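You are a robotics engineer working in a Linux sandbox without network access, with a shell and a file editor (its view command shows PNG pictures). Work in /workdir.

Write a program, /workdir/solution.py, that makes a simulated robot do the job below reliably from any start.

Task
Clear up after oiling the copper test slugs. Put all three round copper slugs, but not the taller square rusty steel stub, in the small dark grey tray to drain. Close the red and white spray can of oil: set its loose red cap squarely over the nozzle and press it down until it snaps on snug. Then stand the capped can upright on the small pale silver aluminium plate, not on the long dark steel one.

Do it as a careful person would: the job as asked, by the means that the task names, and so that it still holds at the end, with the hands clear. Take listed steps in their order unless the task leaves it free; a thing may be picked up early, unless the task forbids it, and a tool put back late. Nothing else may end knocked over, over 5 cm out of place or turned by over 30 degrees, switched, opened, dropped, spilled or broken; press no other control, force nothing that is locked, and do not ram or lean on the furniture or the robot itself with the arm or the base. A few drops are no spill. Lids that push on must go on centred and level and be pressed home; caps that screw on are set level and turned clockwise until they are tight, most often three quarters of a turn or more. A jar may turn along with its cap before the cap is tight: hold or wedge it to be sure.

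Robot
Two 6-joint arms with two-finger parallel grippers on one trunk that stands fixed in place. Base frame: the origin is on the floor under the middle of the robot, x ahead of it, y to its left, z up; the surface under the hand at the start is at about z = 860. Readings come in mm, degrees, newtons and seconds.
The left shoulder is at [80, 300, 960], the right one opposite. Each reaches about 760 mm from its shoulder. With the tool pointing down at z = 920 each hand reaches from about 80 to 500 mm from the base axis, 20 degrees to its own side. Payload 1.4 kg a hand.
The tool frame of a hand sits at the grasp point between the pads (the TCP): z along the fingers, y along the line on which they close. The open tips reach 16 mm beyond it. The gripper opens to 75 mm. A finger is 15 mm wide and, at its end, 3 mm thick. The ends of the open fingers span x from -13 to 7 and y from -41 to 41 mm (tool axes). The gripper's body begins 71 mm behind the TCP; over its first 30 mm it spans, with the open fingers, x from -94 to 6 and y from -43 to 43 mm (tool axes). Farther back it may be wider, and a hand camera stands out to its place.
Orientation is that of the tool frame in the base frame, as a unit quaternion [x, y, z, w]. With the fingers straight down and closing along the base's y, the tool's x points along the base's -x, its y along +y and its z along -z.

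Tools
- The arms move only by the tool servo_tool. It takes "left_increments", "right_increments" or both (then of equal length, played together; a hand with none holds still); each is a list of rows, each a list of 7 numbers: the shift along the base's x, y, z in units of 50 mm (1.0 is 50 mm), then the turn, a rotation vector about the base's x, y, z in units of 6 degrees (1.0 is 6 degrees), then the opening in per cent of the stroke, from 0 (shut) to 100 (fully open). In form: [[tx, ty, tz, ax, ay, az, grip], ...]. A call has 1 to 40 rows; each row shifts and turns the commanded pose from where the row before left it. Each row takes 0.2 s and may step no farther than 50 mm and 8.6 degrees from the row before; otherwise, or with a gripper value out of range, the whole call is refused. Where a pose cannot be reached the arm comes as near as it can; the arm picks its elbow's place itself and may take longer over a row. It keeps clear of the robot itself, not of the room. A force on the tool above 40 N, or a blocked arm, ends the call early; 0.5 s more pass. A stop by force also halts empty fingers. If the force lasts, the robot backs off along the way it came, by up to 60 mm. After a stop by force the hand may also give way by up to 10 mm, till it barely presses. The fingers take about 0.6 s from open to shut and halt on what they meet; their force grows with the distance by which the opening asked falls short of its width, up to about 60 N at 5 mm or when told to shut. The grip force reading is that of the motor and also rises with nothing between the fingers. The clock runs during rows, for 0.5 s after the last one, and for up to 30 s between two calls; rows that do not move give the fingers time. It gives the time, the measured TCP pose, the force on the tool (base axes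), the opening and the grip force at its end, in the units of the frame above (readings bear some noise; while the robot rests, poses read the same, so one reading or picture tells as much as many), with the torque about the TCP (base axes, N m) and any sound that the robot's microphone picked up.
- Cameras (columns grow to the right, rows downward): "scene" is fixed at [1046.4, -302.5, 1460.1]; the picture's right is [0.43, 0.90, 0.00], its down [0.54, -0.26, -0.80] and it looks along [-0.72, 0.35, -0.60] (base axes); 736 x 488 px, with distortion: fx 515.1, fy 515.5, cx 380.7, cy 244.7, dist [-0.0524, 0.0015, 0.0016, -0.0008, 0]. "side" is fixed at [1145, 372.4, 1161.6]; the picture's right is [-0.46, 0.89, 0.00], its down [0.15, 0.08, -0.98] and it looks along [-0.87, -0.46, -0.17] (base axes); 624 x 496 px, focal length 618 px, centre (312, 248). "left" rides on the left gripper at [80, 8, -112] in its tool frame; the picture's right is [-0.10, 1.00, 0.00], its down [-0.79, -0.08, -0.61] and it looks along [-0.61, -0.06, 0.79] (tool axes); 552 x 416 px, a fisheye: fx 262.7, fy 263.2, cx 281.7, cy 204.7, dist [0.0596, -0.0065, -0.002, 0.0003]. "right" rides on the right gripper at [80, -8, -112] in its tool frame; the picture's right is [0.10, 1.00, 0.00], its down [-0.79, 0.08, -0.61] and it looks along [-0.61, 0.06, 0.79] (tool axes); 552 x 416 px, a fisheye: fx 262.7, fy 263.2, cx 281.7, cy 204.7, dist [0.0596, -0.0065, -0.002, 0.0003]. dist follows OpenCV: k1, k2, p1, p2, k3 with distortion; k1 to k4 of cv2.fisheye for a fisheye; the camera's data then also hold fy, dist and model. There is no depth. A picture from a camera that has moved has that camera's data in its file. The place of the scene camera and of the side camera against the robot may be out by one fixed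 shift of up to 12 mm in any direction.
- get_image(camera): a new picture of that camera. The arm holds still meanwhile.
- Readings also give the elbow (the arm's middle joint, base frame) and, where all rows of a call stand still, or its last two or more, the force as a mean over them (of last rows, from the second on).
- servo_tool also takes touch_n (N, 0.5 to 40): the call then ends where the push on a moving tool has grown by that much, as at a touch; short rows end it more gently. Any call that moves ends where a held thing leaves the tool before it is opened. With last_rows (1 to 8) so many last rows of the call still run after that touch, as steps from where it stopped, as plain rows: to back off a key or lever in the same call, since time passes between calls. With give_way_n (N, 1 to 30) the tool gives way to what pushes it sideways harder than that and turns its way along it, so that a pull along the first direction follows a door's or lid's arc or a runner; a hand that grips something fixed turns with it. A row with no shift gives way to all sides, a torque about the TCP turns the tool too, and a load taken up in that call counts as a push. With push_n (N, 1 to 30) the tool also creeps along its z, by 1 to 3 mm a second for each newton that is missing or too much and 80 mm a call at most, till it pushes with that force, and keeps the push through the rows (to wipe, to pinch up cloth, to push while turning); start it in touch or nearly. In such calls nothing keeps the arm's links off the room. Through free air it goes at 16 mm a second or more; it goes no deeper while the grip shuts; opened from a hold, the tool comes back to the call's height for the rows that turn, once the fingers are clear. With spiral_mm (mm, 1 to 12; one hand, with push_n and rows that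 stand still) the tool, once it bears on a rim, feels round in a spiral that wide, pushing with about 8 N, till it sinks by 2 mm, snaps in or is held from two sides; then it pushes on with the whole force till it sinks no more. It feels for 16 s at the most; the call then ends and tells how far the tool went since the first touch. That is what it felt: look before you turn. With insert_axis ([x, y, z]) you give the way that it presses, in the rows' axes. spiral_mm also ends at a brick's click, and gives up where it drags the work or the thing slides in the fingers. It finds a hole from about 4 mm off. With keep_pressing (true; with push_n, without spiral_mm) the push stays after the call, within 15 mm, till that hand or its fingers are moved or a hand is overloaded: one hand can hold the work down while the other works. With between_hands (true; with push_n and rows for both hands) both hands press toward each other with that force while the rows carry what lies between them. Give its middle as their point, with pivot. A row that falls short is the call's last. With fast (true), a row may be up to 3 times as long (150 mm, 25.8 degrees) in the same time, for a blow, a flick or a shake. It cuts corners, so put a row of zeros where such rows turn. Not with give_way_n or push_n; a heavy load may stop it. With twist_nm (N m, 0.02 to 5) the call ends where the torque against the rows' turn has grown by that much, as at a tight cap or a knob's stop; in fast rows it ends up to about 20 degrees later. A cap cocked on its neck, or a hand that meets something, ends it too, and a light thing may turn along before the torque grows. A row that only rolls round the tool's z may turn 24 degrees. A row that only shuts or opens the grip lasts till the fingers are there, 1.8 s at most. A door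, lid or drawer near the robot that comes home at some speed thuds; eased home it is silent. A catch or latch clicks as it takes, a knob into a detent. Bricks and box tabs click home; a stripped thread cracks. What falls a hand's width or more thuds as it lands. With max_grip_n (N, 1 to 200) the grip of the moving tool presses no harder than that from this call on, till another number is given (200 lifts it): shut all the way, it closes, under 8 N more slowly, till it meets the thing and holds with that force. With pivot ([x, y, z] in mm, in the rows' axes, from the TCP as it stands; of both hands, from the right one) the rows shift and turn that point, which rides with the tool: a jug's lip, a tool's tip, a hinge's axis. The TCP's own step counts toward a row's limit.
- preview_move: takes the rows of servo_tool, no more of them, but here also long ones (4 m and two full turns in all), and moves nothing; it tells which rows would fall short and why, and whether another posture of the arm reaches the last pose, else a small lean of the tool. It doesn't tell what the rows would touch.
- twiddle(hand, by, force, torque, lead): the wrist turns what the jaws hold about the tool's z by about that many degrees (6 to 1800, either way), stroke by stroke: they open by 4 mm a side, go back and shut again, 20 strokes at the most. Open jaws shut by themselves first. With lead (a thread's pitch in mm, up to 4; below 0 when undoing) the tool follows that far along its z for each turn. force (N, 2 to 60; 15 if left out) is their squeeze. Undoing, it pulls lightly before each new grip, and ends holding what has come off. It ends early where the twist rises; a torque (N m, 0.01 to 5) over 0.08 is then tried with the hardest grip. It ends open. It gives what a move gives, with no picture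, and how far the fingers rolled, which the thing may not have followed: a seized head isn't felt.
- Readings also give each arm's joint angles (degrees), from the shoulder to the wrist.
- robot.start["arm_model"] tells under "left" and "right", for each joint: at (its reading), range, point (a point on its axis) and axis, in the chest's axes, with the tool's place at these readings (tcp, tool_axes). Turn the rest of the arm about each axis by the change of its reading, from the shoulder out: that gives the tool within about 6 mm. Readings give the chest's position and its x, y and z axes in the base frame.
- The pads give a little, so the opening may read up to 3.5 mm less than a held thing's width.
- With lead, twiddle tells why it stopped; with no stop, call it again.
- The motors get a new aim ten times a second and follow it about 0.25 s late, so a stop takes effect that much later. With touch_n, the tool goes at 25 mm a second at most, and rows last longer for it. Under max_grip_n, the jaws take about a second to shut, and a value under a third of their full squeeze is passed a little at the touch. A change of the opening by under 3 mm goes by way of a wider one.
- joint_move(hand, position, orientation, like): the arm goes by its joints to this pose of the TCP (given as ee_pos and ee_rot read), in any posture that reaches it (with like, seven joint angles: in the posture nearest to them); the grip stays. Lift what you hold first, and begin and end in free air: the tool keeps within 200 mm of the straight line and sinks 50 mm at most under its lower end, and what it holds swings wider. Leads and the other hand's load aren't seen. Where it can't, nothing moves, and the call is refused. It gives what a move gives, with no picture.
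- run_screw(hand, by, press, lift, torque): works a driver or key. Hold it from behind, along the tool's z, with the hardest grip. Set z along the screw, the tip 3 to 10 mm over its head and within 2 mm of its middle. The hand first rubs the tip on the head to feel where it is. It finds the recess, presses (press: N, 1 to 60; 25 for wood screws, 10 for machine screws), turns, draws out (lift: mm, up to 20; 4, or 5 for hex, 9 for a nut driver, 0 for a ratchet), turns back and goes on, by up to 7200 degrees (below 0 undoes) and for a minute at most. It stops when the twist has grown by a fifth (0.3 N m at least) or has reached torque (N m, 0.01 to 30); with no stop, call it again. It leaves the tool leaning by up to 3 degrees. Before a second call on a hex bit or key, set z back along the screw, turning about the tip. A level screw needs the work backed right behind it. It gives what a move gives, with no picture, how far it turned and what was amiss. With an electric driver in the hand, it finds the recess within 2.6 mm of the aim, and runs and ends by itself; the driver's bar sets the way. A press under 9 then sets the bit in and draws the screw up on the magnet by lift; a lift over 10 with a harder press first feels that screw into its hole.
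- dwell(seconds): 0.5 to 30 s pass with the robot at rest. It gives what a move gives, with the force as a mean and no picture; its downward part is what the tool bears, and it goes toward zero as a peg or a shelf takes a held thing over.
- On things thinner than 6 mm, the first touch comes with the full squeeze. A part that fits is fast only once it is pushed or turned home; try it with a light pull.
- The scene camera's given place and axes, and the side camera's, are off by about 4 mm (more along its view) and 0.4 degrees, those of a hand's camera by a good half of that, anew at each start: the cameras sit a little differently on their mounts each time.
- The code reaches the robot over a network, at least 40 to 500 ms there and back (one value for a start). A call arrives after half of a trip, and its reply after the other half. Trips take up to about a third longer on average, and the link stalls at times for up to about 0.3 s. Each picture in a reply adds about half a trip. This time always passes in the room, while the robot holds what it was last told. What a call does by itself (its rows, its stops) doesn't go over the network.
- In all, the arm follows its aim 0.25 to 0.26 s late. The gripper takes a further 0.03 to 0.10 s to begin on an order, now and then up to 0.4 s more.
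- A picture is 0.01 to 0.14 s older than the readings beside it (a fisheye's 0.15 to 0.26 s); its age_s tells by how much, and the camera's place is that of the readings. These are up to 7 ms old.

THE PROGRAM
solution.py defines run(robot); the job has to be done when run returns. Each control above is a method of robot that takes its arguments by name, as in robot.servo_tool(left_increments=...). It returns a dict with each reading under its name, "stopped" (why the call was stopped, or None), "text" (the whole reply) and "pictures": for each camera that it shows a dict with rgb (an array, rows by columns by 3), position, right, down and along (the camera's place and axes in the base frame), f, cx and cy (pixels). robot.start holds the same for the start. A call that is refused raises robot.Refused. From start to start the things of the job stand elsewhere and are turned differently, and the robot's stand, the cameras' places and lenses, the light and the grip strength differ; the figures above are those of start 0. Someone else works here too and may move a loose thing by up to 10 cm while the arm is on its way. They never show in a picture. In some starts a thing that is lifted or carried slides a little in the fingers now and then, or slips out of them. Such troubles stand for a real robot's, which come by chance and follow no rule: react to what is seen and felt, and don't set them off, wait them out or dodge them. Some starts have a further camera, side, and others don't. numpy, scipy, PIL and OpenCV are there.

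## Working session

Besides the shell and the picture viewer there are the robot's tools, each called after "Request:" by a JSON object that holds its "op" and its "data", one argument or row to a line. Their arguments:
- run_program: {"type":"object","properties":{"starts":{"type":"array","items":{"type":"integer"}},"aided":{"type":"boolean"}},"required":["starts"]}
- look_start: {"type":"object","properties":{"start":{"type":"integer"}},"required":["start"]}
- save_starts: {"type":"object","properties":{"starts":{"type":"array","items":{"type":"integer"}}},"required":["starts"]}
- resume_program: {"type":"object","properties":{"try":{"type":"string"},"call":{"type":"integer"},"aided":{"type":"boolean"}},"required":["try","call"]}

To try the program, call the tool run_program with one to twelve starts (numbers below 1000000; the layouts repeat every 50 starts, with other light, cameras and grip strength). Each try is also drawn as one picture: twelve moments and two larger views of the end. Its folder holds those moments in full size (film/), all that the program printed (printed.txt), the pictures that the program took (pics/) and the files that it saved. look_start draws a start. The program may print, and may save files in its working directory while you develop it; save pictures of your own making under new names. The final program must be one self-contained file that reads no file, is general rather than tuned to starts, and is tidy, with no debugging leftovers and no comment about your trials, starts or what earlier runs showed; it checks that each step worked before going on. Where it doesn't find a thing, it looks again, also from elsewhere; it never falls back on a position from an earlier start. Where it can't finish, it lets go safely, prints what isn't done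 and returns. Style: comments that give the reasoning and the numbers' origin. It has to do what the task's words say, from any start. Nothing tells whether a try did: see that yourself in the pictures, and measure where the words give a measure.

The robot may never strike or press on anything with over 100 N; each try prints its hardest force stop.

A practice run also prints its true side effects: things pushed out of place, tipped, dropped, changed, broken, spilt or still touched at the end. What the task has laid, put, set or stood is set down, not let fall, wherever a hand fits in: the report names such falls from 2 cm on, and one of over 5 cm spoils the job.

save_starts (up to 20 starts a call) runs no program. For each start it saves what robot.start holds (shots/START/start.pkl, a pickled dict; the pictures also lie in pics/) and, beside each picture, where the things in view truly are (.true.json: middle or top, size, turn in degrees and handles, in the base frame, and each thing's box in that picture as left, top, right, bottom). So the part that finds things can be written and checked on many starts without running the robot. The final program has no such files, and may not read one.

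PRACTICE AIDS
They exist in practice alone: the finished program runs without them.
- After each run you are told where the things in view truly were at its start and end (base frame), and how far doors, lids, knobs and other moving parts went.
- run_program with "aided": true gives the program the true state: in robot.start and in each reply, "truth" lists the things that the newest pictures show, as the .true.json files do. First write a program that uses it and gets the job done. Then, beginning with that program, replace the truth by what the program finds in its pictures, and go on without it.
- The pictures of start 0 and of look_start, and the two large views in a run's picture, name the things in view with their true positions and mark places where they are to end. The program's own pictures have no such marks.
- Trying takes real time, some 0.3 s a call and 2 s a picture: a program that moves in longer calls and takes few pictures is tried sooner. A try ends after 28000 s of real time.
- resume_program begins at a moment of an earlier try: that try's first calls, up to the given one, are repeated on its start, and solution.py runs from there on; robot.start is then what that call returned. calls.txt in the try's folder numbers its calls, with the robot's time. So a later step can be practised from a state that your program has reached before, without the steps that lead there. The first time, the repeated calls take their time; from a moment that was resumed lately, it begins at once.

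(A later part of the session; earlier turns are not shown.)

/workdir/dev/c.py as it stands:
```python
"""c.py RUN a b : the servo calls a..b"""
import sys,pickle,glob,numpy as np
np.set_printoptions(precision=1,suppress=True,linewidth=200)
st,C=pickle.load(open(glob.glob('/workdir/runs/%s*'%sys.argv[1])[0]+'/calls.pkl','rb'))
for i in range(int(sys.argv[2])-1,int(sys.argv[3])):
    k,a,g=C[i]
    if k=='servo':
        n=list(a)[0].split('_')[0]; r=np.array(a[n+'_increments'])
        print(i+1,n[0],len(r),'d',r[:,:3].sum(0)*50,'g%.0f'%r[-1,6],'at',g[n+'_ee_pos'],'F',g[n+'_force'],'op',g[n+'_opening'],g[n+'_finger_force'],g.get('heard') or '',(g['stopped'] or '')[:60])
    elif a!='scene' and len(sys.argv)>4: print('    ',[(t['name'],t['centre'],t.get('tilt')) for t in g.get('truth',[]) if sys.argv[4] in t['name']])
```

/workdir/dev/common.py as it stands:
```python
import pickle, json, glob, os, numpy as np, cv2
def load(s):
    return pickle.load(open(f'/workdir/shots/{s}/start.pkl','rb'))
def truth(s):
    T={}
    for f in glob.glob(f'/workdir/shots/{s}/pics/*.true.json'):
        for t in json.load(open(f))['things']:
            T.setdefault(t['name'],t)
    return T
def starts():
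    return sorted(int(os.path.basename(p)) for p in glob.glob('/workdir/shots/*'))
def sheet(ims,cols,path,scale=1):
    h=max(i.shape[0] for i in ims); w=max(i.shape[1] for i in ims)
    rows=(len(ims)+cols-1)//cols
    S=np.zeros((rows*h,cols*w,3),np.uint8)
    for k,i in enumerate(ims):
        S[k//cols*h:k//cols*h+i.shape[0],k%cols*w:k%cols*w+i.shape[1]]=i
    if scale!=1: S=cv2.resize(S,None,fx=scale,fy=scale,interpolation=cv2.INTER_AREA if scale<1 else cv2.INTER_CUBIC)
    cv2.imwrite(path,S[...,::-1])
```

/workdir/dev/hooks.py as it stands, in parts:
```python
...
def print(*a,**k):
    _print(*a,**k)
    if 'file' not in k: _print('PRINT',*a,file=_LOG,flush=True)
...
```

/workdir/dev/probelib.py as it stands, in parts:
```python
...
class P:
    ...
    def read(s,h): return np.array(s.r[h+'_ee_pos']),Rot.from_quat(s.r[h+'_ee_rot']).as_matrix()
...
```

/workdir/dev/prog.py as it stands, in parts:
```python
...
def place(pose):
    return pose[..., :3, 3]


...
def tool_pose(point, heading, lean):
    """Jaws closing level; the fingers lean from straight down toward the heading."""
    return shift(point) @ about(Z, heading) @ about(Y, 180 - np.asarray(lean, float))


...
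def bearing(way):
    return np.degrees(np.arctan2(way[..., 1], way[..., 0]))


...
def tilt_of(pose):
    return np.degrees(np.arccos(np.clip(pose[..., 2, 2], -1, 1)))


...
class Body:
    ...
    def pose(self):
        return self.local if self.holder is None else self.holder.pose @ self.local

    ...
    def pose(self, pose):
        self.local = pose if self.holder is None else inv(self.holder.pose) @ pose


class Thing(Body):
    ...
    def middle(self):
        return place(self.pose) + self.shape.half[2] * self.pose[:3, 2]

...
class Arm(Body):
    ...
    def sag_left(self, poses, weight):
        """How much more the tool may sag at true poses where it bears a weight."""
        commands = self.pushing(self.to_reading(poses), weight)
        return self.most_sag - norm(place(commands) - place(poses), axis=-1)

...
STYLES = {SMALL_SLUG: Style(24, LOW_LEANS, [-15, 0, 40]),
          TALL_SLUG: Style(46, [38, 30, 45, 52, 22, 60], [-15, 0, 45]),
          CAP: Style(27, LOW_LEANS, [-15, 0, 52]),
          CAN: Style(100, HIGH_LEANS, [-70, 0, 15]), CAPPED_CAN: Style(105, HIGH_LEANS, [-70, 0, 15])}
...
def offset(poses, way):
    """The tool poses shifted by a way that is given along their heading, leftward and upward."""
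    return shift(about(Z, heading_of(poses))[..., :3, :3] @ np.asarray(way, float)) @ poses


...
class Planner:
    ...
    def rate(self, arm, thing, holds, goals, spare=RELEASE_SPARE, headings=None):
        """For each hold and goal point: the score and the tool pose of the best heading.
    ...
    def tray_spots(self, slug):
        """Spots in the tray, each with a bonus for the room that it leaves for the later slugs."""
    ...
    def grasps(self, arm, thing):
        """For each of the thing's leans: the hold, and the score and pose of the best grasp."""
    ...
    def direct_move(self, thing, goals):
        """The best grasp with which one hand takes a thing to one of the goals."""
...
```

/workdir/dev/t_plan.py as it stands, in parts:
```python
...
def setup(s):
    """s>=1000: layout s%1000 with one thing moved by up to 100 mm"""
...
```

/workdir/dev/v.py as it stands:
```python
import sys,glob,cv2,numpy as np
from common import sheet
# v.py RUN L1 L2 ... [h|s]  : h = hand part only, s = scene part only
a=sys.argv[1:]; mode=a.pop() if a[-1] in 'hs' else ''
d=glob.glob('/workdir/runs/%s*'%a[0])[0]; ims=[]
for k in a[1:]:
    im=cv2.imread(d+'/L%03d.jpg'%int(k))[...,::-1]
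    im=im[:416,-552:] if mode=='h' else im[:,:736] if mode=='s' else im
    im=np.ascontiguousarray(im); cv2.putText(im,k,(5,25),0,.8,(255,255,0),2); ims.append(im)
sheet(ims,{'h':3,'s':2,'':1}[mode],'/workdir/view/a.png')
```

```bash
cd /workdir/dev; python c.py 018_start67 148 164 slug; echo; python c.py 018_start89 60 74 slug; grep -n "L3[01] \|L29 " -A1 /workdir/runs/018_start67/log.txt; ls /workdir/runs/018_start67 /workdir/runs/018_start67/film | head -40; cat /workdir/runs/018_start67/printed.txt
```

```text
     [('tall copper slug', [592.0, 8.0, 893.0], 0), ('medium copper slug', [610.0, -54.0, 881.0], 0), ('short copper slug', [492.0, -182.0, 875.0], 0)]
150 r 6 d [ 14.7   4.1 -42.8] g57 at [493.7, -178.6, 893.6] F [-0.3, -0.1, 2.0] op 43.1 0.1  
151 r 2 d [-1.4 -1.   0. ] g57 at [492.3, -179.3, 891.8] F [1.1, 0.0, 2.6] op 43.1 0.1  
     [('tall copper slug', [592.0, 8.0, 893.0], 0), ('medium copper slug', [610.0, -54.0, 881.0], 0), ('short copper slug', [492.0, -182.0, 875.0], 0)]
154 r 5 d [0. 0. 0.] g0 at [492.1, -179.4, 891.6] F [-0.4, -0.6, 1.5] op 28.2 53.2  
155 r 2 d [6.5 1.9 8.3] g0 at [493.1, -179.1, 892.3] F [-3.9, -0.2, -0.9] op 28.2 52.9  
156 r 4 d [-0.5 -0.1 33.1] g0 at [490.2, -179.9, 914.2] F [-0.7, -0.6, -4.3] op 28.2 53.1  
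     [('tall copper slug', [592.0, 8.0, 893.0], 0), ('medium copper slug', [610.0, -54.0, 881.0], 0), ('short copper slug', [490.0, -183.0, 896.0], 1)]
159 r 9 d [79.2 76.7 37.3] g0 at [577.1, -103.9, 972.1] F [2.4, 1.0, 0.9] op 0.0 41.2  stopped in row 9 (right hand): the held thing left the tool;
160 r 5 d [0. 0. 0.] g0 at [577.0, -103.9, 972.0] F [2.2, 1.0, 1.6] op 0.0 40.7 thud, thud, thud, thud 
161 r 5 d [-11.9  -9.1  38. ] g0 at [563.7, -111.7, 997.5] F [-2.8, -0.2, -2.6] op 0.0 40.9  
162 r 13 d [-260.5 -160.5  123.5] g0 at [305.8, -273.8, 1129.1] F [0.3, 1.4, -0.6] op 0.0 41.2  
     [('tall copper slug', [592.0, 8.0, 893.0], 0), ('medium copper slug', [610.0, -54.0, 881.0], 0), ('short copper slug', [-329.0, 1966.0, 15.0], 90)]

60 r 2 d [-1.5 -0.3  0. ] g64 at [448.9, -51.8, 897.4] F [-0.6, -0.3, 1.2] op 48.1 0.1  
     [('tall copper slug', [442.0, -48.0, 889.0], 0), ('medium copper slug', [525.0, -202.0, 877.0], 0), ('short copper slug', [581.0, -68.0, 879.0], 0)]
63 r 5 d [0. 0. 0.] g0 at [448.9, -52.0, 897.3] F [0.8, 0.1, 0.9] op 33.1 59.2  
64 r 4 d [14.6  9.6 23.6] g0 at [449.4, -51.5, 897.9] F [-1.4, -0.8, -3.0] op 33.1 59.2  
65 r 4 d [-1.1 -0.7 33.3] g0 at [446.5, -53.3, 914.9] F [-0.4, 0.0, -7.3] op 33.1 59.1  
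     [('tall copper slug', [440.0, -51.0, 905.0], 2), ('medium copper slug', [525.0, -202.0, 877.0], 0), ('short copper slug', [581.0, -68.0, 879.0], 0)]
68 r 7 d [ 95.3 -46.6  41.4] g0 at [554.7, -88.8, 992.6] F [4.2, 1.3, 1.8] op 0.1 45.5  stopped in row 7 (right hand): the held thing left the tool;
69 r 5 d [0. 0. 0.] g0 at [554.6, -88.7, 992.4] F [2.3, 1.2, 1.4] op 0.1 44.7  
70 r 5 d [-13.6  -6.4  38. ] g0 at [541.5, -95.4, 1019.7] F [-0.3, 1.0, -0.8] op 0.1 45.4  
71 r 13 d [-220.1 -191.1   88.9] g0 at [323.5, -286.7, 1115.9] F [-0.4, 1.2, -2.3] op 0.1 45.1  
     [('tall copper slug', [448.0, -4.0, 877.0], 90), ('medium copper slug', [525.0, -202.0, 877.0], 0), ('short copper slug', [581.0, -68.0, 879.0], 0)]
     [('tall copper slug', [448.0, -4.0, 877.0], 90), ('medium copper slug', [525.0, -202.0, 877.0], 0), ('short copper slug', [581.0, -68.0, 879.0], 0)]
73:  L29 c149 t233 can:0.67 cap:0.82 tal:0.81 fir:0.66 sec:0.74[-1,-2,1] tra:0.61 stu:0.67 pla:0.68[0,-4,0] 0.4s
74-      at [ 480.6 -186.4  925.9] lag [-0.5  0.6  2.1 -0.3 -0.5 -0.2] err [ 3.9 -3.  -5.3 -4.4  0.5  3. ] 
75:  L30 c153 t236 can:0.71 cap:0.81 tal:0.66 fir:0.78 sec:0.67[-2,-2,1] tra:0.62 stu:0.67[1,2,0] pla:0.64[0,-4,0] 0.5s
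76-      at [ 496.2 -182.1  886.4] lag [ 0.4  0.6  5.5 -0.4 -0.6 -0.2] err [ 3.9 -2.8 -5.4 -4.3  0.6  3. ] 
--
78:  L31 c158 t241 can:0.72 cap:0.82 tal:0.81 fir:0.67 sec*:0.65[-2,-1,2] tra:0.59 stu:0.67[1,2,0] pla:0.69[0,-4,0] 0.5s
79-      at [ 493.9 -183.   908. ] lag [-1.8 -0.1  2.8 -0.5  0.5 -0.2] err [ 3.7 -3.1 -6.2 -4.3  0.6  2.9] held [5.8 0.1 8.5] tilt 0.7
/workdir/runs/018_start67:
L001.jpg
L002.jpg
L003.jpg
L004.jpg
L005.jpg
L006.jpg
L007.jpg
L008.jpg
L009.jpg
L010.jpg
L011.jpg
L012.jpg
L013.jpg
L014.jpg
L015.jpg
L016.jpg
L017.jpg
L018.jpg
L019.jpg
L020.jpg
L021.jpg
L022.jpg
L023.jpg
L024.jpg
L025.jpg
L026.jpg
L027.jpg
L028.jpg
L029.jpg
L030.jpg
L031.jpg
L032.jpg
L033.jpg
L034.jpg
L035.jpg
L036.jpg
L037.jpg
L038.jpg
L039.jpg
Setback: the tall slug has slipped.
The tall slug has slipped out of the left hand.
Setback: stopped in row 9 (right hand): the held thing left the tool; the commanded pose is now the measured one.
The second small slug has slipped out of the right hand.
Not found: second small slug.
Not done: 1 of the slugs not in the tray; the cap not on the can; the can not on the aluminium plate.
```

```bash
cd /workdir/dev; cat > t_slips.py <<'E'
"""All slips in all runs: what, the row in which it was noticed, and how far from the lift."""
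import glob,pickle,numpy as np,re
np.set_printoptions(precision=0,suppress=True,linewidth=200)
for d in sorted(glob.glob('/workdir/runs/01*')):
    try: L=open(d+'/log.txt').read()
    except: continue
    for m in re.finditer(r'!! c(\d+) .*(left the tool|thud).*|PRINT.*slipped out.*',L): print(d[-11:],m[0][:150])
E
python t_slips.py; cat /tmp/sv.txt
```

```text
/011_start5 !! c85 thud None push 0.0 opening 48.2
012_start39 !! c34 None stopped in row 7 (right hand): the held thing left the tool; the commanded pose is now the measured one push 1.9 opening 0.0
012_start39 PRINT The second small slug has slipped out of the right hand.
012_start39 !! c106 None stopped in row 1 (right hand): the held thing left the tool; the commanded pose is now the measured one push 1.9 opening 0.1
012_start39 PRINT The second small slug has slipped out of the right hand.
015_start20 !! c29 None stopped in row 1 (right hand): the held thing left the tool; the commanded pose is now the measured one push 1.9 opening 0.3
015_start20 PRINT The second small slug has slipped out of the right hand.
015_start22 !! c102 None stopped in row 1 (left hand): the held thing left the tool; the commanded pose is now the measured one push 4.6 opening 0.0
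015_start22 PRINT The tall slug has slipped out of the left hand.
015_start22 !! c131 None stopped in row 1 (left hand): the held thing left the tool; the commanded pose is now the measured one push 4.6 opening 0.0
015_start22 PRINT The tall slug has slipped out of the left hand.
016_start32 !! c30 None stopped in row 10 (left hand): the held thing left the tool; the commanded pose is now the measured one push 1.9 opening 0.0
016_start32 PRINT The first small slug has slipped out of the left hand.
016_start36 !! c27 None stopped in row 2 (right hand): the held thing left the tool; the commanded pose is now the measured one push 1.9 opening 0.0
016_start36 PRINT The second small slug has slipped out of the right hand.
018_start67 !! c29 None stopped in row 2 (left hand): the held thing left the tool; the commanded pose is now the measured one push 4.6 opening 0.0
018_start67 PRINT The tall slug has slipped out of the left hand.
018_start67 !! c159 None stopped in row 9 (right hand): the held thing left the tool; the commanded pose is now the measured one push 1.9 opening 0.0
018_start67 !! c160 thud, thud, thud, thud None push 0.0 opening 0.0
018_start67 PRINT The second small slug has slipped out of the right hand.
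018_start89 !! c68 None stopped in row 7 (right hand): the held thing left the tool; the commanded pose is now the measured one push 4.6 opening 0.1
018_start89 PRINT The tall slug has slipped out of the right hand.
```

```bash
cd /workdir/dev; export OMP_NUM_THREADS=1 OPENBLAS_NUM_THREADS=1; cat t_sag.py; cat t_plan.py; cat t_bl.py; python s.py 012_start4 2000; head -30 /workdir/runs/018_start54/log.txt | cut -c1-230; cat /tmp/sv.txt
```

```text
from bench import *
import sys
for k,sc,views in looks('016_start32'):
    if k in (14,17,18):
        for a in sc.arms: a.aim=a.reading
        sc.edge=412; pl=Planner(sc); pl.mark_ground()
        print(k,[difference(a.reading,a.pose).round(1) for a in sc.arms])
        for t in sc.slugs:
            if not sc.tray.covers(t.middle,0):
                m=pl.direct_move(t,pl.tray_spots(t)); print('  ',t.name,m.arm and (m.arm.name,round(m.score),round(180-tilt_of(m.grasp)),round(heading_of(m.grasp)),m.arm.sag_left(m.grasp,t.shape.weight).round()))
        m=pl.next_move([t for t in sc.slugs if not sc.tray.covers(t.middle,0)],pl.tray_spots); print('  next',m.thing.name,m.arm.name,m.score)
    if k>=18: break
import sys,time
from common import *
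import prog; from prog import *
from t_detect import NAMES,Fake
def setup(s):
    """s>=1000: layout s%1000 with one thing moved by up to 100 mm"""
    job=Job(Fake(load(s%1000))); sc=job.scene; T=truth(s%1000)
    for t in sc.things:
        n=NAMES.get(t.name) or ('medium copper slug' if 'first' in t.name else 'short copper slug')
        sc.put(t,shift([*T[n]['centre'][:2],860])@about(Z,T[n].get('yaw') or 0),1)
    for a in sc.arms: a.pose=a.reading=a.rest
    sc.edge=sc.cap.middle[0]-78; job.planner.mark_ground(); job.note=''
    if s>=1000:
        rng=np.random.default_rng(s); edge=sc.edge; t=[*sc.slugs,sc.cap,sc.can][rng.integers(5)]
        for _ in range(200):
            p=place(t.pose)+about(Z,rng.uniform(0,360))[:3,0]*rng.uniform(40,100)
            if job.planner.room_for(t,p[None])[0]>15 and p[0]>edge+t.shape.radius+10 and not sc.tray.covers(p,0): t.pose=shift(p); job.note='[%s->%d,%d]'%(t.name[:3],p[0],p[1]); break
    return job
def sim(s,job=None):
    job=job or setup(s); sc=job.scene; pl=job.planner; out=[job.note]; t0=time.time(); worst=99; hi=0
    def trav(a,g):
        nonlocal worst
        if g is a.rest and pl.route(a,a.pose,g,a.opening).cost>=BLOCKED: out.append('retrace %.0f'%trav(a,a.came_from)[0])
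        a.came_from=a.pose
        c,w,gp=pl.route(a,a.pose,g,a.opening,a.held,a.held and a.held.local); m=gp.min() if c<BLOCKED else -50; worst=min(worst,m); h=max(p[2,3] for p in w)-min(g[2,3],a.pose[2,3]); a.pose=a.reading=g; return m,h
    for k in range(12):
        st=job.steps_left()
        if not st: break
        _,things,fg=st[0]
        mv=pl.next_move(things,fg)
        if mv.score<-500: out.append('IMPOSSIBLE '+things[0].name); worst=-99; break
        a,t=mv.arm,mv.thing; relay=mv.find_goals!=fg
        for o in sc.arms:
            if o is not a and o.pose is not o.rest: trav(o,o.rest)
        a.reply=dict(a.reply); a.reply[a.name+'_opening']=jaw_opening(t,7)
        r1=trav(a,approach(mv.grasp,t)); g1=min(pl.room(a,mv.grasp[None],a.opening,t)[0],a.slack(mv.grasp))
        a.pose=mv.grasp; sc.attach(t,a); a.pose=a.reading=shift(25*Z)@a.pose; a.reply[a.name+'_opening']=2*t.shape.radius
        G=mv.find_goals(t); pose=pl.placing(a,G)
        if pose is None: out.append('NOPLACE'); worst=-99; break
        r2=trav(a,offset(pose,G.hover)); a.reply[a.name+'_opening']=jaw_opening(t,RELEASE_SPARE); a.pose=a.reading=pose; g2=min(pl.room(a,pose[None],a.opening,t,G.support)[0],a.slack(pose))
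        if t is sc.cap and not relay: sc.things.remove(t); sc.can.shape=CAPPED_CAN; a.held=None
        else: sc.detach(a)
        a.pose=a.reading=approach(pose,t); worst=min(worst,g1,g2)
        out.append('%s%s:%s%d s%.0f g%.0f/%.0f r%.0f/%.0f^%.0f'%(t.name[:3],'~' if relay else '',a.name[0],180-tilt_of(mv.grasp)+.5,mv.score,g1,g2,r1[0],r2[0],r2[1]))
    for o in sc.arms:
        if o.pose is not o.rest: trav(o,o.rest)
    return s,worst,out,time.time()-t0
if __name__=='__main__':
    from multiprocessing import Pool
    R=Pool(2).map(sim,eval(sys.argv[1]),1)
    for s,w,out,t in R:
        if w<float(sys.argv[2]): print(s,'%.0f'%w,'|'.join(out),'%.0fs'%t)
    print(np.sort([r[1] for r in R]).round(),np.mean([len(r[2])-1 for r in R]),np.mean([r[3] for r in R]))
import pickle,glob,re,sys,numpy as np
from prog import *
np.set_printoptions(precision=1,suppress=True,linewidth=200)
def pose(g,h): return shift(g[h+'_ee_pos'])@turn(Rotation.from_quat(g[h+'_ee_rot']).as_rotvec(degrees=True))
rows=[]
for d in sorted(glob.glob('/workdir/runs/01[0-9]*')):
    try: st,C=pickle.load(open(d+'/calls.pkl','rb'))
    except Exception: continue
    cmd={h:pose(st,h) for h in('left','right')}; prev=dict(cmd)
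    for i,(k,a,g) in enumerate(C):
        if k!='servo': continue
        h=list(a)[0].split('_')[0]; R=np.array(a[h+'_increments']); n=len(R); s=g['stopped']
        if s: n=int(re.search(r'row (\d+)',s)[1]) if re.search(r'row (\d+)',s) else n
        c0=cmd[h]; hist=[]
        for r in R[:n]: cmd[h]=moved(cmd[h],np.r_[r[:3]*50,r[3:6]*6]); hist.append(cmd[h])
        p=pose(g,h); l=difference(p,cmd[h]); l0=difference(prev[h],c0)
        rows.append((d.split('/')[-1],i+1,h[0],n,len(R),norm(l0[:3]),norm(l0[3:]),norm(l[:3]),norm(l[3:]),norm(place(cmd[h])-place(c0)),norm(place(p)-place(prev[h])),'BLOCK' if s and 'blocked' in s else ('stop' if s else ''),l[2]))
        prev[h]=p
        if s: cmd[h]=p
pickle.dump(rows,open('/tmp/rows.pkl','wb'))
f=lambda r:'%s c%d %s row %d/%d lag0 %.0f %.1f -> lag %.0f %.1f cmd moved %.0f tool moved %.0f %s dz %.0f'%r
print('blocked'); [print(f(r)) for r in rows if r[11]=='BLOCK' and ('start32' not in r[0] or r[1]<123)]
print('largest lags, not stopped'); [print(f(r)) for r in sorted([r for r in rows if not r[11]],key=lambda r:-r[7])[:14]]
print('largest lags, not stopped, tool still'); [print(f(r)) for r in sorted([r for r in rows if not r[11] and r[10]<3],key=lambda r:-r[7])[:22]]
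012_start4 L2<can~ r70 s-7>; L7 can*:0.06[12,2,56]; L8 can*:0.07[5,-5,57]>>10; L9 can:0.47>>35; L9 PLANNING ANEW: THE CAN HAS BEEN MOVED.; L9<tal r60 s9>; L15<sec r45 s1>; L19 SETBACK: THE SECOND SMALL SLUG CAN'T BE PUT IN ITS PLACE WITH THIS HOLD.; L24<sec r45 s-7>; L29 SETBACK: THE SECOND SMALL SLUG CAN'T BE PUT IN ITS PLACE WITH THIS HOLD.; L34<sec r50 s-7>; L41 sec:0.62[7,2,-1]>>10; L41<fir~ l45 s-3>; L47<fir r55 s7>; L53<cap~ l30 s10>; L59<cap r38 s20>; !! c333 snap None push -8.0 opening 64.0; L68<can r70 s29>; L75 ALL DONE. | grasp dz -1.8 7.3 2.4 -6.4 6.6 13.2 3.1 0.7 3.4 5.9 7.9 -0.6
  L1 c8 t10 can:0.67 cap:0.86 tal:0.82 fir:0.65 sec:0.78 tra:0.49 stu:0.60 pla:0.64[1,-3,0] 49.3s
  L2 c8 t10 can:0.67[-1,-2,0] cap:0.86 tal:0.82 fir:0.65 sec:0.78 tra:0.49 stu:0.60 pla:0.64[1,-4,0] 4.4s
next_move tall slug right score -63 lean 52 head 34 relay {'near': array([ 540.9, -230. ,  860. ])} 28.4s
set_opening right 48 -> 48.1 force 0 0.0s
  L3 c14 t50 can:0.56[-1,-3,0] cap:0.87 tal:0.80 fir:0.75 sec:0.77 tra:0.46[2,-2,0] stu:0.50 pla:0.72[1,-4,0] 2.0s
      at [575.7  39.9 951.9] lag [ 0.3  0.1  3.6  0.1 -0.2  0.2] err [-3.7  9.6 -6.7 -0.4  0.4  0. ] 
  L4 c19 t56 can:0.59[-1,-3,0] cap:0.87 tal:0.78 fir:0.75 sec:0.75 tra:0.44[2,-2,0] stu:0.50 pla:0.72[1,-5,0] 2.1s
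      at [565.5  40.9 943.8] lag [-0.8  0.2 -6.  -0.9  1.  -0. ] err [-4.5  9.8 -7.7 -0.6  0.5 -0.2] 
  L5 c23 t62 can:0.59[-1,-3,0] cap:0.86 tal:0.48 fir:0.75 sec:0.63 tra:0.40[2,-2,0] stu:0.49 pla:0.73[1,-5,0] 2.0s
      at [579.   51.1 911.1] lag [-0.7  0.4  7.7  0.2 -0.6 -0.1] err [-3.6 11.6 -7.2 -0.5  0.8  0. ] 
set_opening right 0 -> 33.5 force 60 0.0s
  L6 c28 t69 can:0.60[0,-3,0] cap:0.86 tal*:0.64[-3,0,-2] fir:0.75 sec:0.68[-3,1,-1] tra:0.46[2,-2,0] stu:0.51 pla:0.72[1,-5,0] 1.8s
      at [577.4  50.1 924. ] lag [-0.4 -0.7 -2.2 -0.5  0.6 -0.2] err [-5.7 11.6 -9.5 -0.7  1.  -0.2] held [20.1  0.4 13.3] tilt 0.8
  L7 c31 t78 can:0.74 cap:0.84 tal*:0.82[-2,-4,0]>>10 fir:0.79 sec:0.69[-2,2,-1] tra:0.52 stu:0.48 pla:0.69[1,-3,0] 0.7s
      at [ 536.4 -237.1  948.5] lag [-1.  -0.6  6.6 -0.1 -0.5 -0.1] err [-5.6  6.6 -5.6  0.8  0.8 -0. ] held [18.   0.4 12.5] tilt 1.3
set_opening right 43 -> 43.0 force 0 0.0s
  L8 c40 t91 can:0.70 cap:0.85 tal:0.83[-2,-4,0] fir:0.78 sec:0.71 tra:0.52 stu:0.49 pla:0.67[1,-3,0] 0.4s
      at [ 526.9 -232.1  956.1] lag [-1.1 -0.3 -0.9  0.   1.2  0. ] err [-5.3  7.1 -4.5  0.8  0.6  0.1] 
next_move tall slug right score -49 lean 60 head 8 relay  33.6s
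set_opening right 48 -> 48.0 force 0 0.0s
  L9 c45 t126 can:0.74 cap:0.84 tal:0.82[-2,-4,0] fir:0.78 sec:0.68 tra:0.52 stu:0.46 pla:0.66[1,-3,0] 0.9s
      at [ 521.2 -232.4  950.7] lag [-0.  -0.1 -0.8 -0.   0.7  0.2] err [-4.7  7.6 -4.6  0.6  0.6  0.2] 
  L10 c48 t130 can:0.73 cap:0.83 tal:0.78[-2,-4,0] fir:0.79 sec:0.67 tra:0.44 stu:0.48 pla:0.58[1,-3,0] 2.5s
      at [ 537.5 -230.4  910.1] lag [ 0.1  0.1  5.9 -0.1 -0.3  0.2] err [-3.5  7.5 -3.5  0.5  0.4  0.3] 
set_opening right 0 -> 33.1 force 60 0.0s
  L11 c53 t138 can:0.68 cap:0.83 tal*:0.80[-2,-3,-1] fir:0.78 sec:0.68 tra:0.49 stu:0.45 pla:0.63[1,-3,0] 2.4s
      at [ 534.1 -230.6  926.8] lag [-2.1 -1.1  0.7 -0.   0.7 -0.1] err [-4.7  8.5 -6.5  0.6  0.9  0.3] held [18.5  0.4  9.8] tilt 2.2
  L12 c56 t144 can:0.31 cap:0.83 tal*:0.79[1,-3,0]>>6 fir:0.77 sec:0.21 tra:0.42 stu:0.58 pla:0.69[0,-3,0] 2.0s
      at [ 683.8 -161.5  971.8] lag [-2.2  0.1 13.4  0.1 -0.3 -0.2] err [-1.6  6.9 -6.   0.4  1.1  0.2] held [20.9  0.3 11.5] tilt 0.6
  L13 c59 t148 can:0.53 cap:0.83 tal*:0.74 fir:0.80 sec:0.00 tra:0.42 stu:0.55 pla:0.69[0,-3,0] 2.1s
```

```bash
cd /workdir/dev; export OMP_NUM_THREADS=1 OPENBLAS_NUM_THREADS=1; sed -i 's/pose=pl.placing(a,G)/pose=pl.placing(a,G,0)/' t_plan.py; cat > t_l4.py <<'E'
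from t_plan import *
import sys
s=int(sys.argv[1]); job=setup(s); sc=job.scene; pl=job.planner
for t in sc.things: print(t.name,t.middle.round(),round(float(bearing(t.pose[:3,0]))))
for ms in (90,200):
    for a in sc.arms: a.most_sag=ms
    for t in sc.slugs:
        G=pl.tray_spots(t); m=pl.direct_move(t,G); print(ms,t.name,m.arm and m.arm.name,round(m.score),'bonus',G.bonus.max().round(),[ (a.name[0],pl.grasps(a,t)[1][:,0].round().tolist()) for a in sc.arms])
        if ms==90:
            a=sc.arms[1]; holds=tool_pose(STYLES[t.shape].height*Z,0,STYLES[t.shape].leans); S,P=pl.rate(a,t,holds,G); print('    place',S.max(1).round(),[a.sag_left(offset(P[i,S[i].argmax()],G.hover),t.shape.weight).round() for i in range(6)])
E
python t_l4.py 4; python v.py 018_start54 2
```

```text
can [ 563. -120.  941.] 87
cap [590. 193. 883.] -90
tall slug [584.  35. 889.] 132
first small slug [533.  13. 876.] 175
second small slug [645.  82. 876.] -25
tray [710. -70. 878.] 72
stub [696. 191. 916.] -80
plate [ 656. -248.  862.] 107
90 tall slug right -56 bonus -52.0 [('l', [17.0, -1000.0, 18.0, 18.0, -1000.0, 13.0]), ('r', [-1000.0, -1000.0, 14.0, 18.0, -1000.0, 13.0])]
    place [-1000. -1000. -1000. -1000. -1000.     7.] [np.float64(-6.0), np.float64(-31.0), np.float64(15.0), np.float64(33.0), np.float64(-57.0), np.float64(38.0)]
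90 first small slug right -79 bonus -25.0 [('l', [10.0, 16.0, -1000.0, 16.0, 15.0, 4.0]), ('r', [10.0, 18.0, -1000.0, 18.0, 17.0, 4.0])]
    place [-1000. -1000. -1000. -1000. -1000.    -7.] [np.float64(-33.0), np.float64(-8.0), np.float64(-63.0), np.float64(13.0), np.float64(28.0), np.float64(72.0)]
90 second small slug None -1000 bonus -25.0 [('l', [-1000.0, -1000.0, -1000.0, 9.0, 9.0, 3.0]), ('r', [-1000.0, -1000.0, -1000.0, -1000.0, -1000.0, -1000.0])]
    place [-1000. -1000. -1000. -1000. -1000.    -7.] [np.float64(-33.0), np.float64(-8.0), np.float64(-63.0), np.float64(13.0), np.float64(28.0), np.float64(72.0)]
200 tall slug right -56 bonus -52.0 [('l', [17.0, -1000.0, 18.0, 18.0, -1000.0, 13.0]), ('r', [-1000.0, -1000.0, 14.0, 18.0, -1000.0, 13.0])]
200 first small slug right -79 bonus -25.0 [('l', [10.0, 16.0, -1000.0, 16.0, 15.0, 4.0]), ('r', [10.0, 18.0, -1000.0, 18.0, 17.0, 4.0])]
200 second small slug None -1000 bonus -25.0 [('l', [-1000.0, -1000.0, -1000.0, 9.0, 9.0, 3.0]), ('r', [-1000.0, -1000.0, -1000.0, -1000.0, -1000.0, -1000.0])]
```

View /workdir/view/a.png

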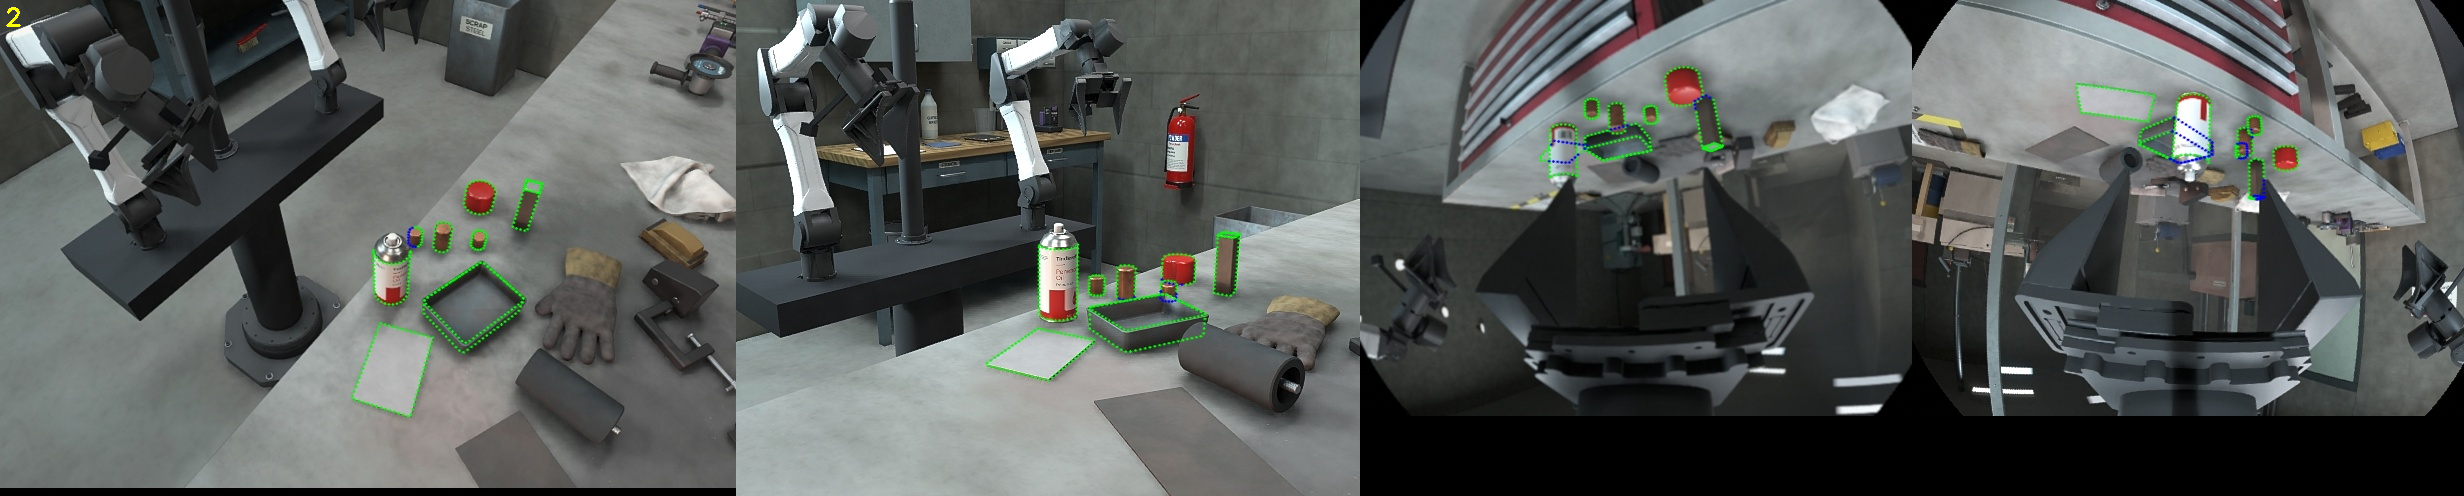

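```bash
cd /workdir/dev; sed -n '/L15 /,/L21 /p' /workdir/runs/018_start89/log.txt | cut -c1-220; python c.py 018_start89 80 108; python v.py 018_start89 17 18 19 20 h; cat /tmp/sv.txt
```

```text
  L15 c75 t113 can:0.71 cap:0.83 tal:0.77>>131 fir:0.82 sec:0.78 tra:0.54 stu:0.56 pla:0.75 2.1s
  L16 c75 t113 can:0.72 cap:0.83 tal:0.77 fir:0.82 sec:0.79 tra:0.54 stu:0.57 pla:0.75 0.9s
next_move first small slug left score 7 lean 55 head -47 relay  3.6s
set_opening left 43 -> 42.9 force 0 0.0s
  L17 c79 t127 can:0.63[-2,-2,0] cap:0.75 tal:0.65 fir:0.68 sec:0.76 tra:0.68 stu:0.63 pla:0.69 0.5s
      at [ 517.9 -157.2  917.3] lag [ 1.7  1.7  8.4 -0.6 -0.4  0.2] err [  3.6  24.9 -34.8   7.    4.6   2.6] 
  L18 c85 t132 can:0.62[-2,-2,0] cap:0.77 tal:0.65 fir:0.78 sec:0.78 tra:0.72 stu:0.64 pla:0.77 0.5s
      at [ 510.6 -184.7  938.6] lag [-0.1 -0.6 15.3 -0.4 -0.7 -0.3] err [  5.3  24.4 -37.1   7.    4.4   1.7] 
  L19 c91 t138 can:0.49[-2,-2,0] cap:0.78 tal:0.66 fir:0.47 sec:0.75 tra:0.56 stu:0.65 pla:0.75 0.5s
      at [ 519.5 -194.9  874.6] lag [-0.6  0.  -4.   0.4  0.4 -0.4] err [  4.1  26.9 -39.1   6.7   4.2   1.7] 
set_opening left 0 -> 28.2 force 59 0.0s
  L20 c96 t143 can:0.63[-2,-2,0] cap:0.78 tal:0.65 fir*:0.65[-3,3,-1]>>6 sec:0.72 tra:0.65 stu:0.66 pla:0.71[0,-3,0] 0.6s
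      at [ 518.  -194.5  911. ] lag [ 0.2 -0.1  8.3 -0.2 -0.1 -0.1] err [  2.1  27.1 -40.3   6.8   4.3   1.8] held [ 0.2 -0.3 -2.4] tilt 13.3
PRINT Setback: the first small slug can't be put in its place with this hold.
set_opening left 0 -> 28.2 force 59 0.0s
  L21 c99 t146 can:0.62[-3,-2,0] cap:0.78 tal:0.65 fir*:0.59[-4,2,-1] sec:0.71 tra:0.65 stu:0.65 pla:0.70[0,-2,0] 0.4s
80 l 2 d [ -6.1 -24.3  24.9] g57 at [508.5, -204.0, 978.1] F [-6.0, 7.1, -1.8] op 42.9 0.0  
81 l 2 d [-0.7 -0.3  0. ] g57 at [508.3, -204.9, 976.3] F [-6.7, 6.3, -1.2] op 42.9 0.1  
82 l 2 d [-1.9 -3.1 -0. ] g57 at [504.4, -208.9, 976.2] F [-5.1, 7.3, -1.6] op 42.9 0.1  
83 l 2 d [1.3 0.1 0. ] g57 at [505.3, -209.1, 975.7] F [-5.1, 6.9, -1.3] op 42.9 0.0  
86 l 6 d [  9.9 -12.9 -50.5] g57 at [513.9, -220.5, 922.3] F [-6.0, 7.4, -0.1] op 42.9 0.1  
87 l 2 d [ 1.6 -0.9  0. ] g57 at [517.5, -224.0, 925.0] F [-6.2, 8.0, -0.7] op 42.9 0.0  
88 l 2 d [-1.3  1.9  0. ] g57 at [516.8, -222.7, 920.2] F [6.6, -7.7, 0.0] op 42.9 0.1  
89 l 2 d [-0.8  0.9 -0. ] g57 at [515.4, -221.8, 913.7] F [6.3, -6.3, 0.5] op 42.9 0.1  
92 l 5 d [0. 0. 0.] g0 at [514.9, -221.9, 913.7] F [6.5, -6.3, 0.8] op 28.2 58.8  
93 l 2 d [ 4.8 -5.5 22.4] g0 at [515.3, -220.6, 914.8] F [-6.2, 6.5, -3.4] op 28.2 59.0  
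94 l 4 d [-0.5  0.6 33. ] g0 at [515.9, -221.6, 951.3] F [-1.6, 3.1, -2.7] op 28.2 58.4  
97 l 5 d [0. 0. 0.] g0 at [515.9, -221.6, 951.4] F [-2.1, 1.3, -3.4] op 28.2 58.8  
100 l 2 d [ 0. -0.  0.] g0 at [515.9, -221.6, 951.5] F [-2.0, 2.4, -3.2] op 28.2 59.0  
101 l 5 d [0. 0. 0.] g0 at [515.9, -221.7, 951.6] F [-1.3, 1.8, -2.2] op 28.2 59.2  
104 l 2 d [ 0. -0.  0.] g0 at [515.9, -221.7, 951.6] F [-1.9, 3.1, -2.4] op 28.2 58.6  
105 l 5 d [0. 0. 0.] g0 at [515.9, -221.7, 951.7] F [-1.0, 1.9, -3.4] op 28.2 59.4  
108 l 2 d [-0. -0.  0.] g0 at [515.9, -221.7, 951.8] F [-1.3, 1.6, -2.5] op 28.2 59.7  
```

View /workdir/view/a.png

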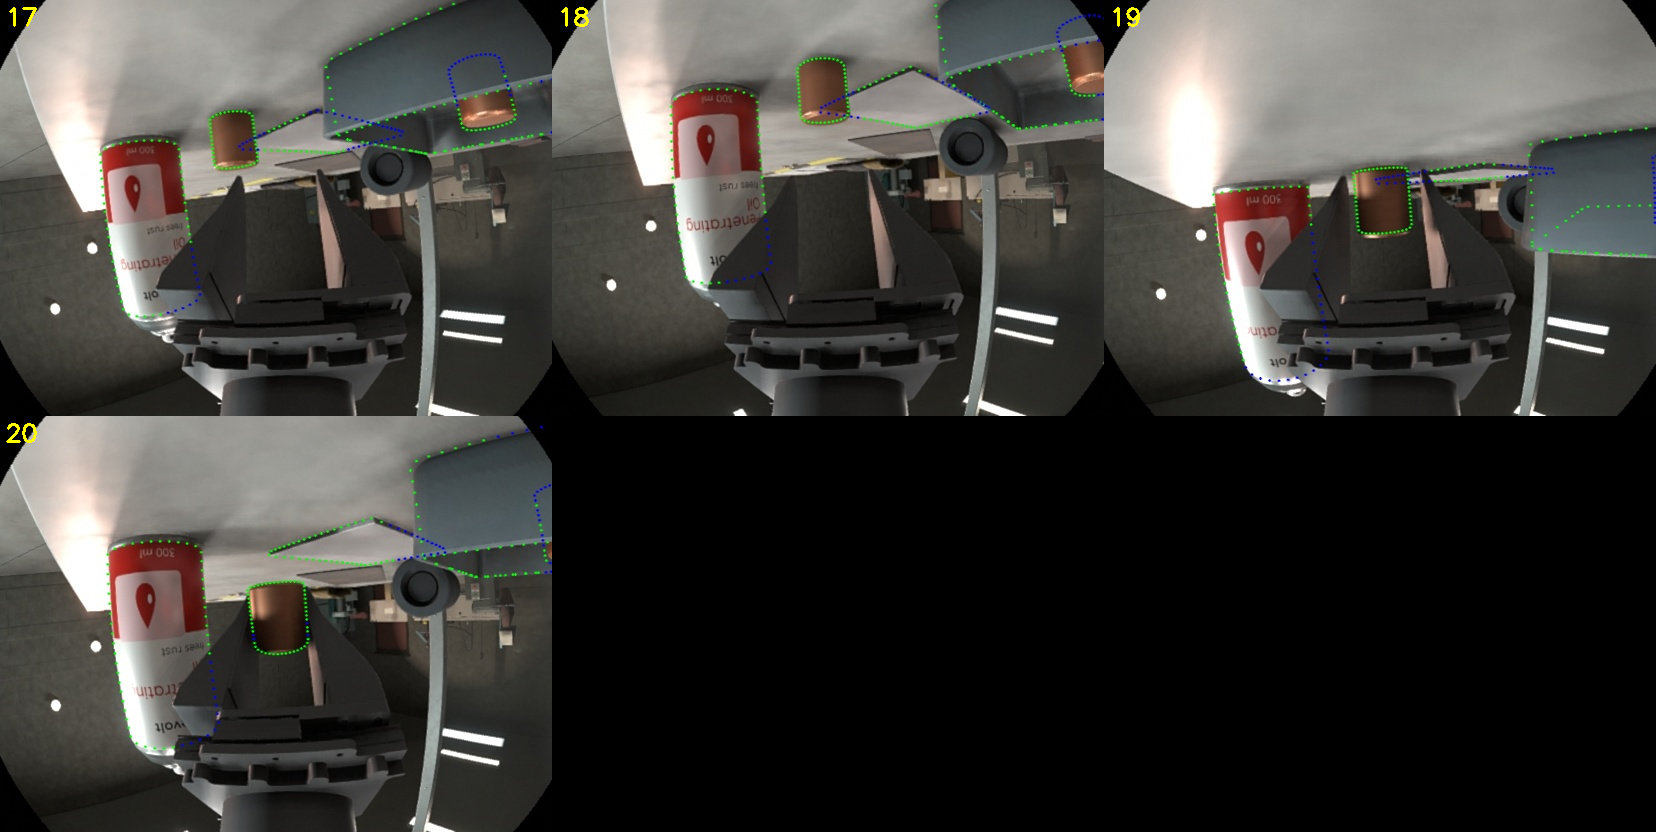

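```bash
cd /workdir/dev; python c.py 018_start89 88 104 medium | grep -v '^[0-9]'; cat bench.py; cat > t_tilt.py <<'E'
"""Estimated against true tilt of held things."""
import glob,pickle,numpy as np
from prog import *
N={'can':['penetrating oil can'],'cap':['lid'],'tall slug':['tall copper slug']}
R={}
for d in sorted(glob.glob('/workdir/runs/01[4-9]*')):
    try: st,C=pickle.load(open(d+'/calls.pkl','rb')); D=pickle.load(open(d+'/dump.pkl','rb'))
    except Exception: continue
    for k,o in enumerate(D):
        T={}
        for c in C[o['c']-2:o['c']]:
            for t in c[2].get('truth',[]): T[t['name']]=t
        for n,(pose,capped,h) in o['things'].items():
            if not h: continue
            c=[T[x] for x in N.get(n,['medium copper slug','short copper slug']) if x in T]
            if not c: continue
            t=min(c,key=lambda t:norm(np.array(t['centre'])-place(pose)))
            if '018_start89' in d and k>21: continue
            R.setdefault(n.split()[-2] if ' ' in n else n,[]).append((float(tilt_of(pose)),t.get('tilt'),d[-11:],k+1))
for n,r in R.items():
    e=np.array([abs(a-b) for a,b,*_ in r]); print(n,len(r),'|est-true|',np.percentile(e,[50,90,97,100]).round(1),'true',np.percentile([x[1] for x in r],[50,90,97,100]))
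    print('  ',[(round(a),b,c,k) for a,b,c,k in r if abs(a-b)>5 or b>6])
E
python t_tilt.py
```

```text
     [('medium copper slug', [525.0, -202.0, 877.0], 0)]
     [('medium copper slug', [524.0, -203.0, 913.0], 1)]
     [('medium copper slug', [524.0, -203.0, 913.0], 1)]
     [('medium copper slug', [524.0, -203.0, 913.0], 1)]
import pickle,glob,numpy as np
from prog import *
np.set_printoptions(precision=2,suppress=True,linewidth=200)
def looks(run):
    d=glob.glob('/workdir/runs/%s*'%run)[0]; start,calls=pickle.load(open(d+'/calls.pkl','rb'))
    class R: pass
    R.start=start; sc=Scene(R); allthings=list(sc.things)
    for k,o in enumerate(pickle.load(open(d+'/dump.pkl','rb'))):
        for a in sc.arms:
            a.pose,a.reading,op,a.mount=o['arms'][a.name]; a.reply={a.name+'_opening':op}; a.held=None
        sc.things=[t for t in allthings if t.name in o['things']]
        for t in sc.things:
            p,c,h=o['things'][t.name]; t.holder=next((a for a in sc.arms if a.name==h),None); t.pose=p
            if t is sc.can: t.shape=CAPPED_CAN if c else CAN
        pics={c[1]:c[2]['pictures'][c[1]] for c in calls[:o['c']] if c[0]=='image'}; views=[]
        for n,p,m in o['views']:
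            b=sc.cameras.get(n) or next(a for a in sc.arms if a.name==n); b.pose=p
            views.append(View(pics[n],b,m)); sc.shade(views[-1])
        yield k+1,sc,views
def parts(v,t,blur):
    depth=v.depth_without(t); s=[]
    for o in v.outlines(t,40):
        px=v.project(o.points); sh=v.visible(o.points,px,depth)
        s.append('%s e%.2f(%.1f)'%(o.look,(v.edge_strength(o,px,blur)*sh).sum()/(sh.sum()+1e-6),sh.mean()))
        for look,m in o.marks:
            if len(m):
                px=v.project(m); seen=v.visible(m,px,depth); s.append('%s c%.2f'%(look,((sample(v.colours[look],px)*seen).sum()+.8)/(seen.sum()+1)))
    return ' '.join(s)
def overlay(view,sc):
    im=view.rgb.copy()
    for t in sc.known():
        dp=view.depth_without(t)
        for o in view.outlines(t,60):
            uv=view.project(o.points)
            for p,v in zip(uv,view.visible(o.points,uv,dp)): cv2.circle(im,tuple(np.round(p.clip(-999,9999)*16).astype(int).tolist()),11,(0,255,0) if v else (0,0,255),-1,cv2.LINE_AA,4)
    return im
small 146 |est-true| [ 1.2  3.6  6.8 13.2] true [1. 4. 5. 8.]
   [(8, 1, '014_start18', 25), (0, 8, '014_start18', 26), (7, 1, '015_start18', 12), (2, 7, '015_start18', 13), (8, 1, '015_start24', 20), (13, 1, '018_start89', 20), (14, 1, '018_start89', 21), (14, 1, '018_start89', 22)]
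tall 81 |est-true| [0.6 1.6 2.4 2.8] true [1.  2.  3.6 5. ]
   []
cap 177 |est-true| [0.4 0.9 1.6 2.2] true [1. 1. 2. 3.]
   []
can 103 |est-true| [0.3 0.8 0.9 3.9] true [1. 2. 3. 6.]
   []
```

```bash
cd /workdir/dev; cat ed.py; sed -n 18,40p src/4_scene.py; cat /tmp/sv.txt; ps aux | grep t_sv | head -3
```

```text
def sub(f,a,b):
    f=[g for g in __import__('glob').glob('/workdir/dev/src/%s*'%f)][0]; s=open(f).read(); assert s.count(a)==1,(f,a,s.count(a)); open(f,'w').write(s.replace(a,b))
def between(f,a,b,new):
    f=[g for g in __import__('glob').glob('/workdir/dev/src/%s*'%f)][0]; s=open(f).read(); i=s.index(a); j=s.index(b,i) if b else len(s); open(f,'w').write(s[:i]+new+s[j:])


class Scene:
    """Estimates of the hands, the fixed cameras and the things, with their joint covariance."""

    def __init__(self, robot):
        self.robot, self.random = robot, np.random.default_rng(0)
        self.arms = [Arm(robot, "left"), Arm(robot, "right")]
        self.cameras = {name: Body(name, camera_pose(picture))
                        for name, picture in robot.start["pictures"].items()
                        if name not in ("left", "right")}
        self.slugs = [Thing("tall slug", TALL_SLUG), Thing("first small slug", SMALL_SLUG),
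                      Thing("second small slug", SMALL_SLUG)]
        self.cap, self.can, self.stub = Thing("cap", CAP), Thing("can", CAN), Thing("stub", STUB)
        self.tray, self.plate = Thing("tray", TRAY), Thing("plate", PLATE)
        # The most striking come first, so that they mask the others in a search.
        self.things = [self.can, self.cap, *self.slugs, self.tray, self.stub, self.plate]
        self.edge = None  # x of the bench's front edge
        bodies = [*self.arms, *self.cameras.values(), *self.things]
        self.slot = {body.name: slice(6 * i, 6 * i + 6) for i, body in enumerate(bodies)}
        self.covariance = np.zeros((6 * len(bodies),) * 2)
        # The errors that the task states for the hands and for the fixed cameras.
        for arm in self.arms:
013_start10 [3. 3. 2. 2. 3. 1. 3. 5.]
013_start12 [4. 3. 1. 2. 1. 0. 3. 5.]
015_start23 [3. 3. 1. 2. 0. 2. 4. 5.]
015_start24 [3. 4. 2. 1. 2. 2. 4. 5.]
42 median [2.2 2.2 1.1 0.9 1.  1.3 2.7 3.4] max [3.9 3.5 2.4 2.1 3.2 2.9 3.8 4.9] cpu 41.763678697476195
agent     7131  0.0  0.0   4320  2672 ?        S    04:27   0:00 grep t_sv
```

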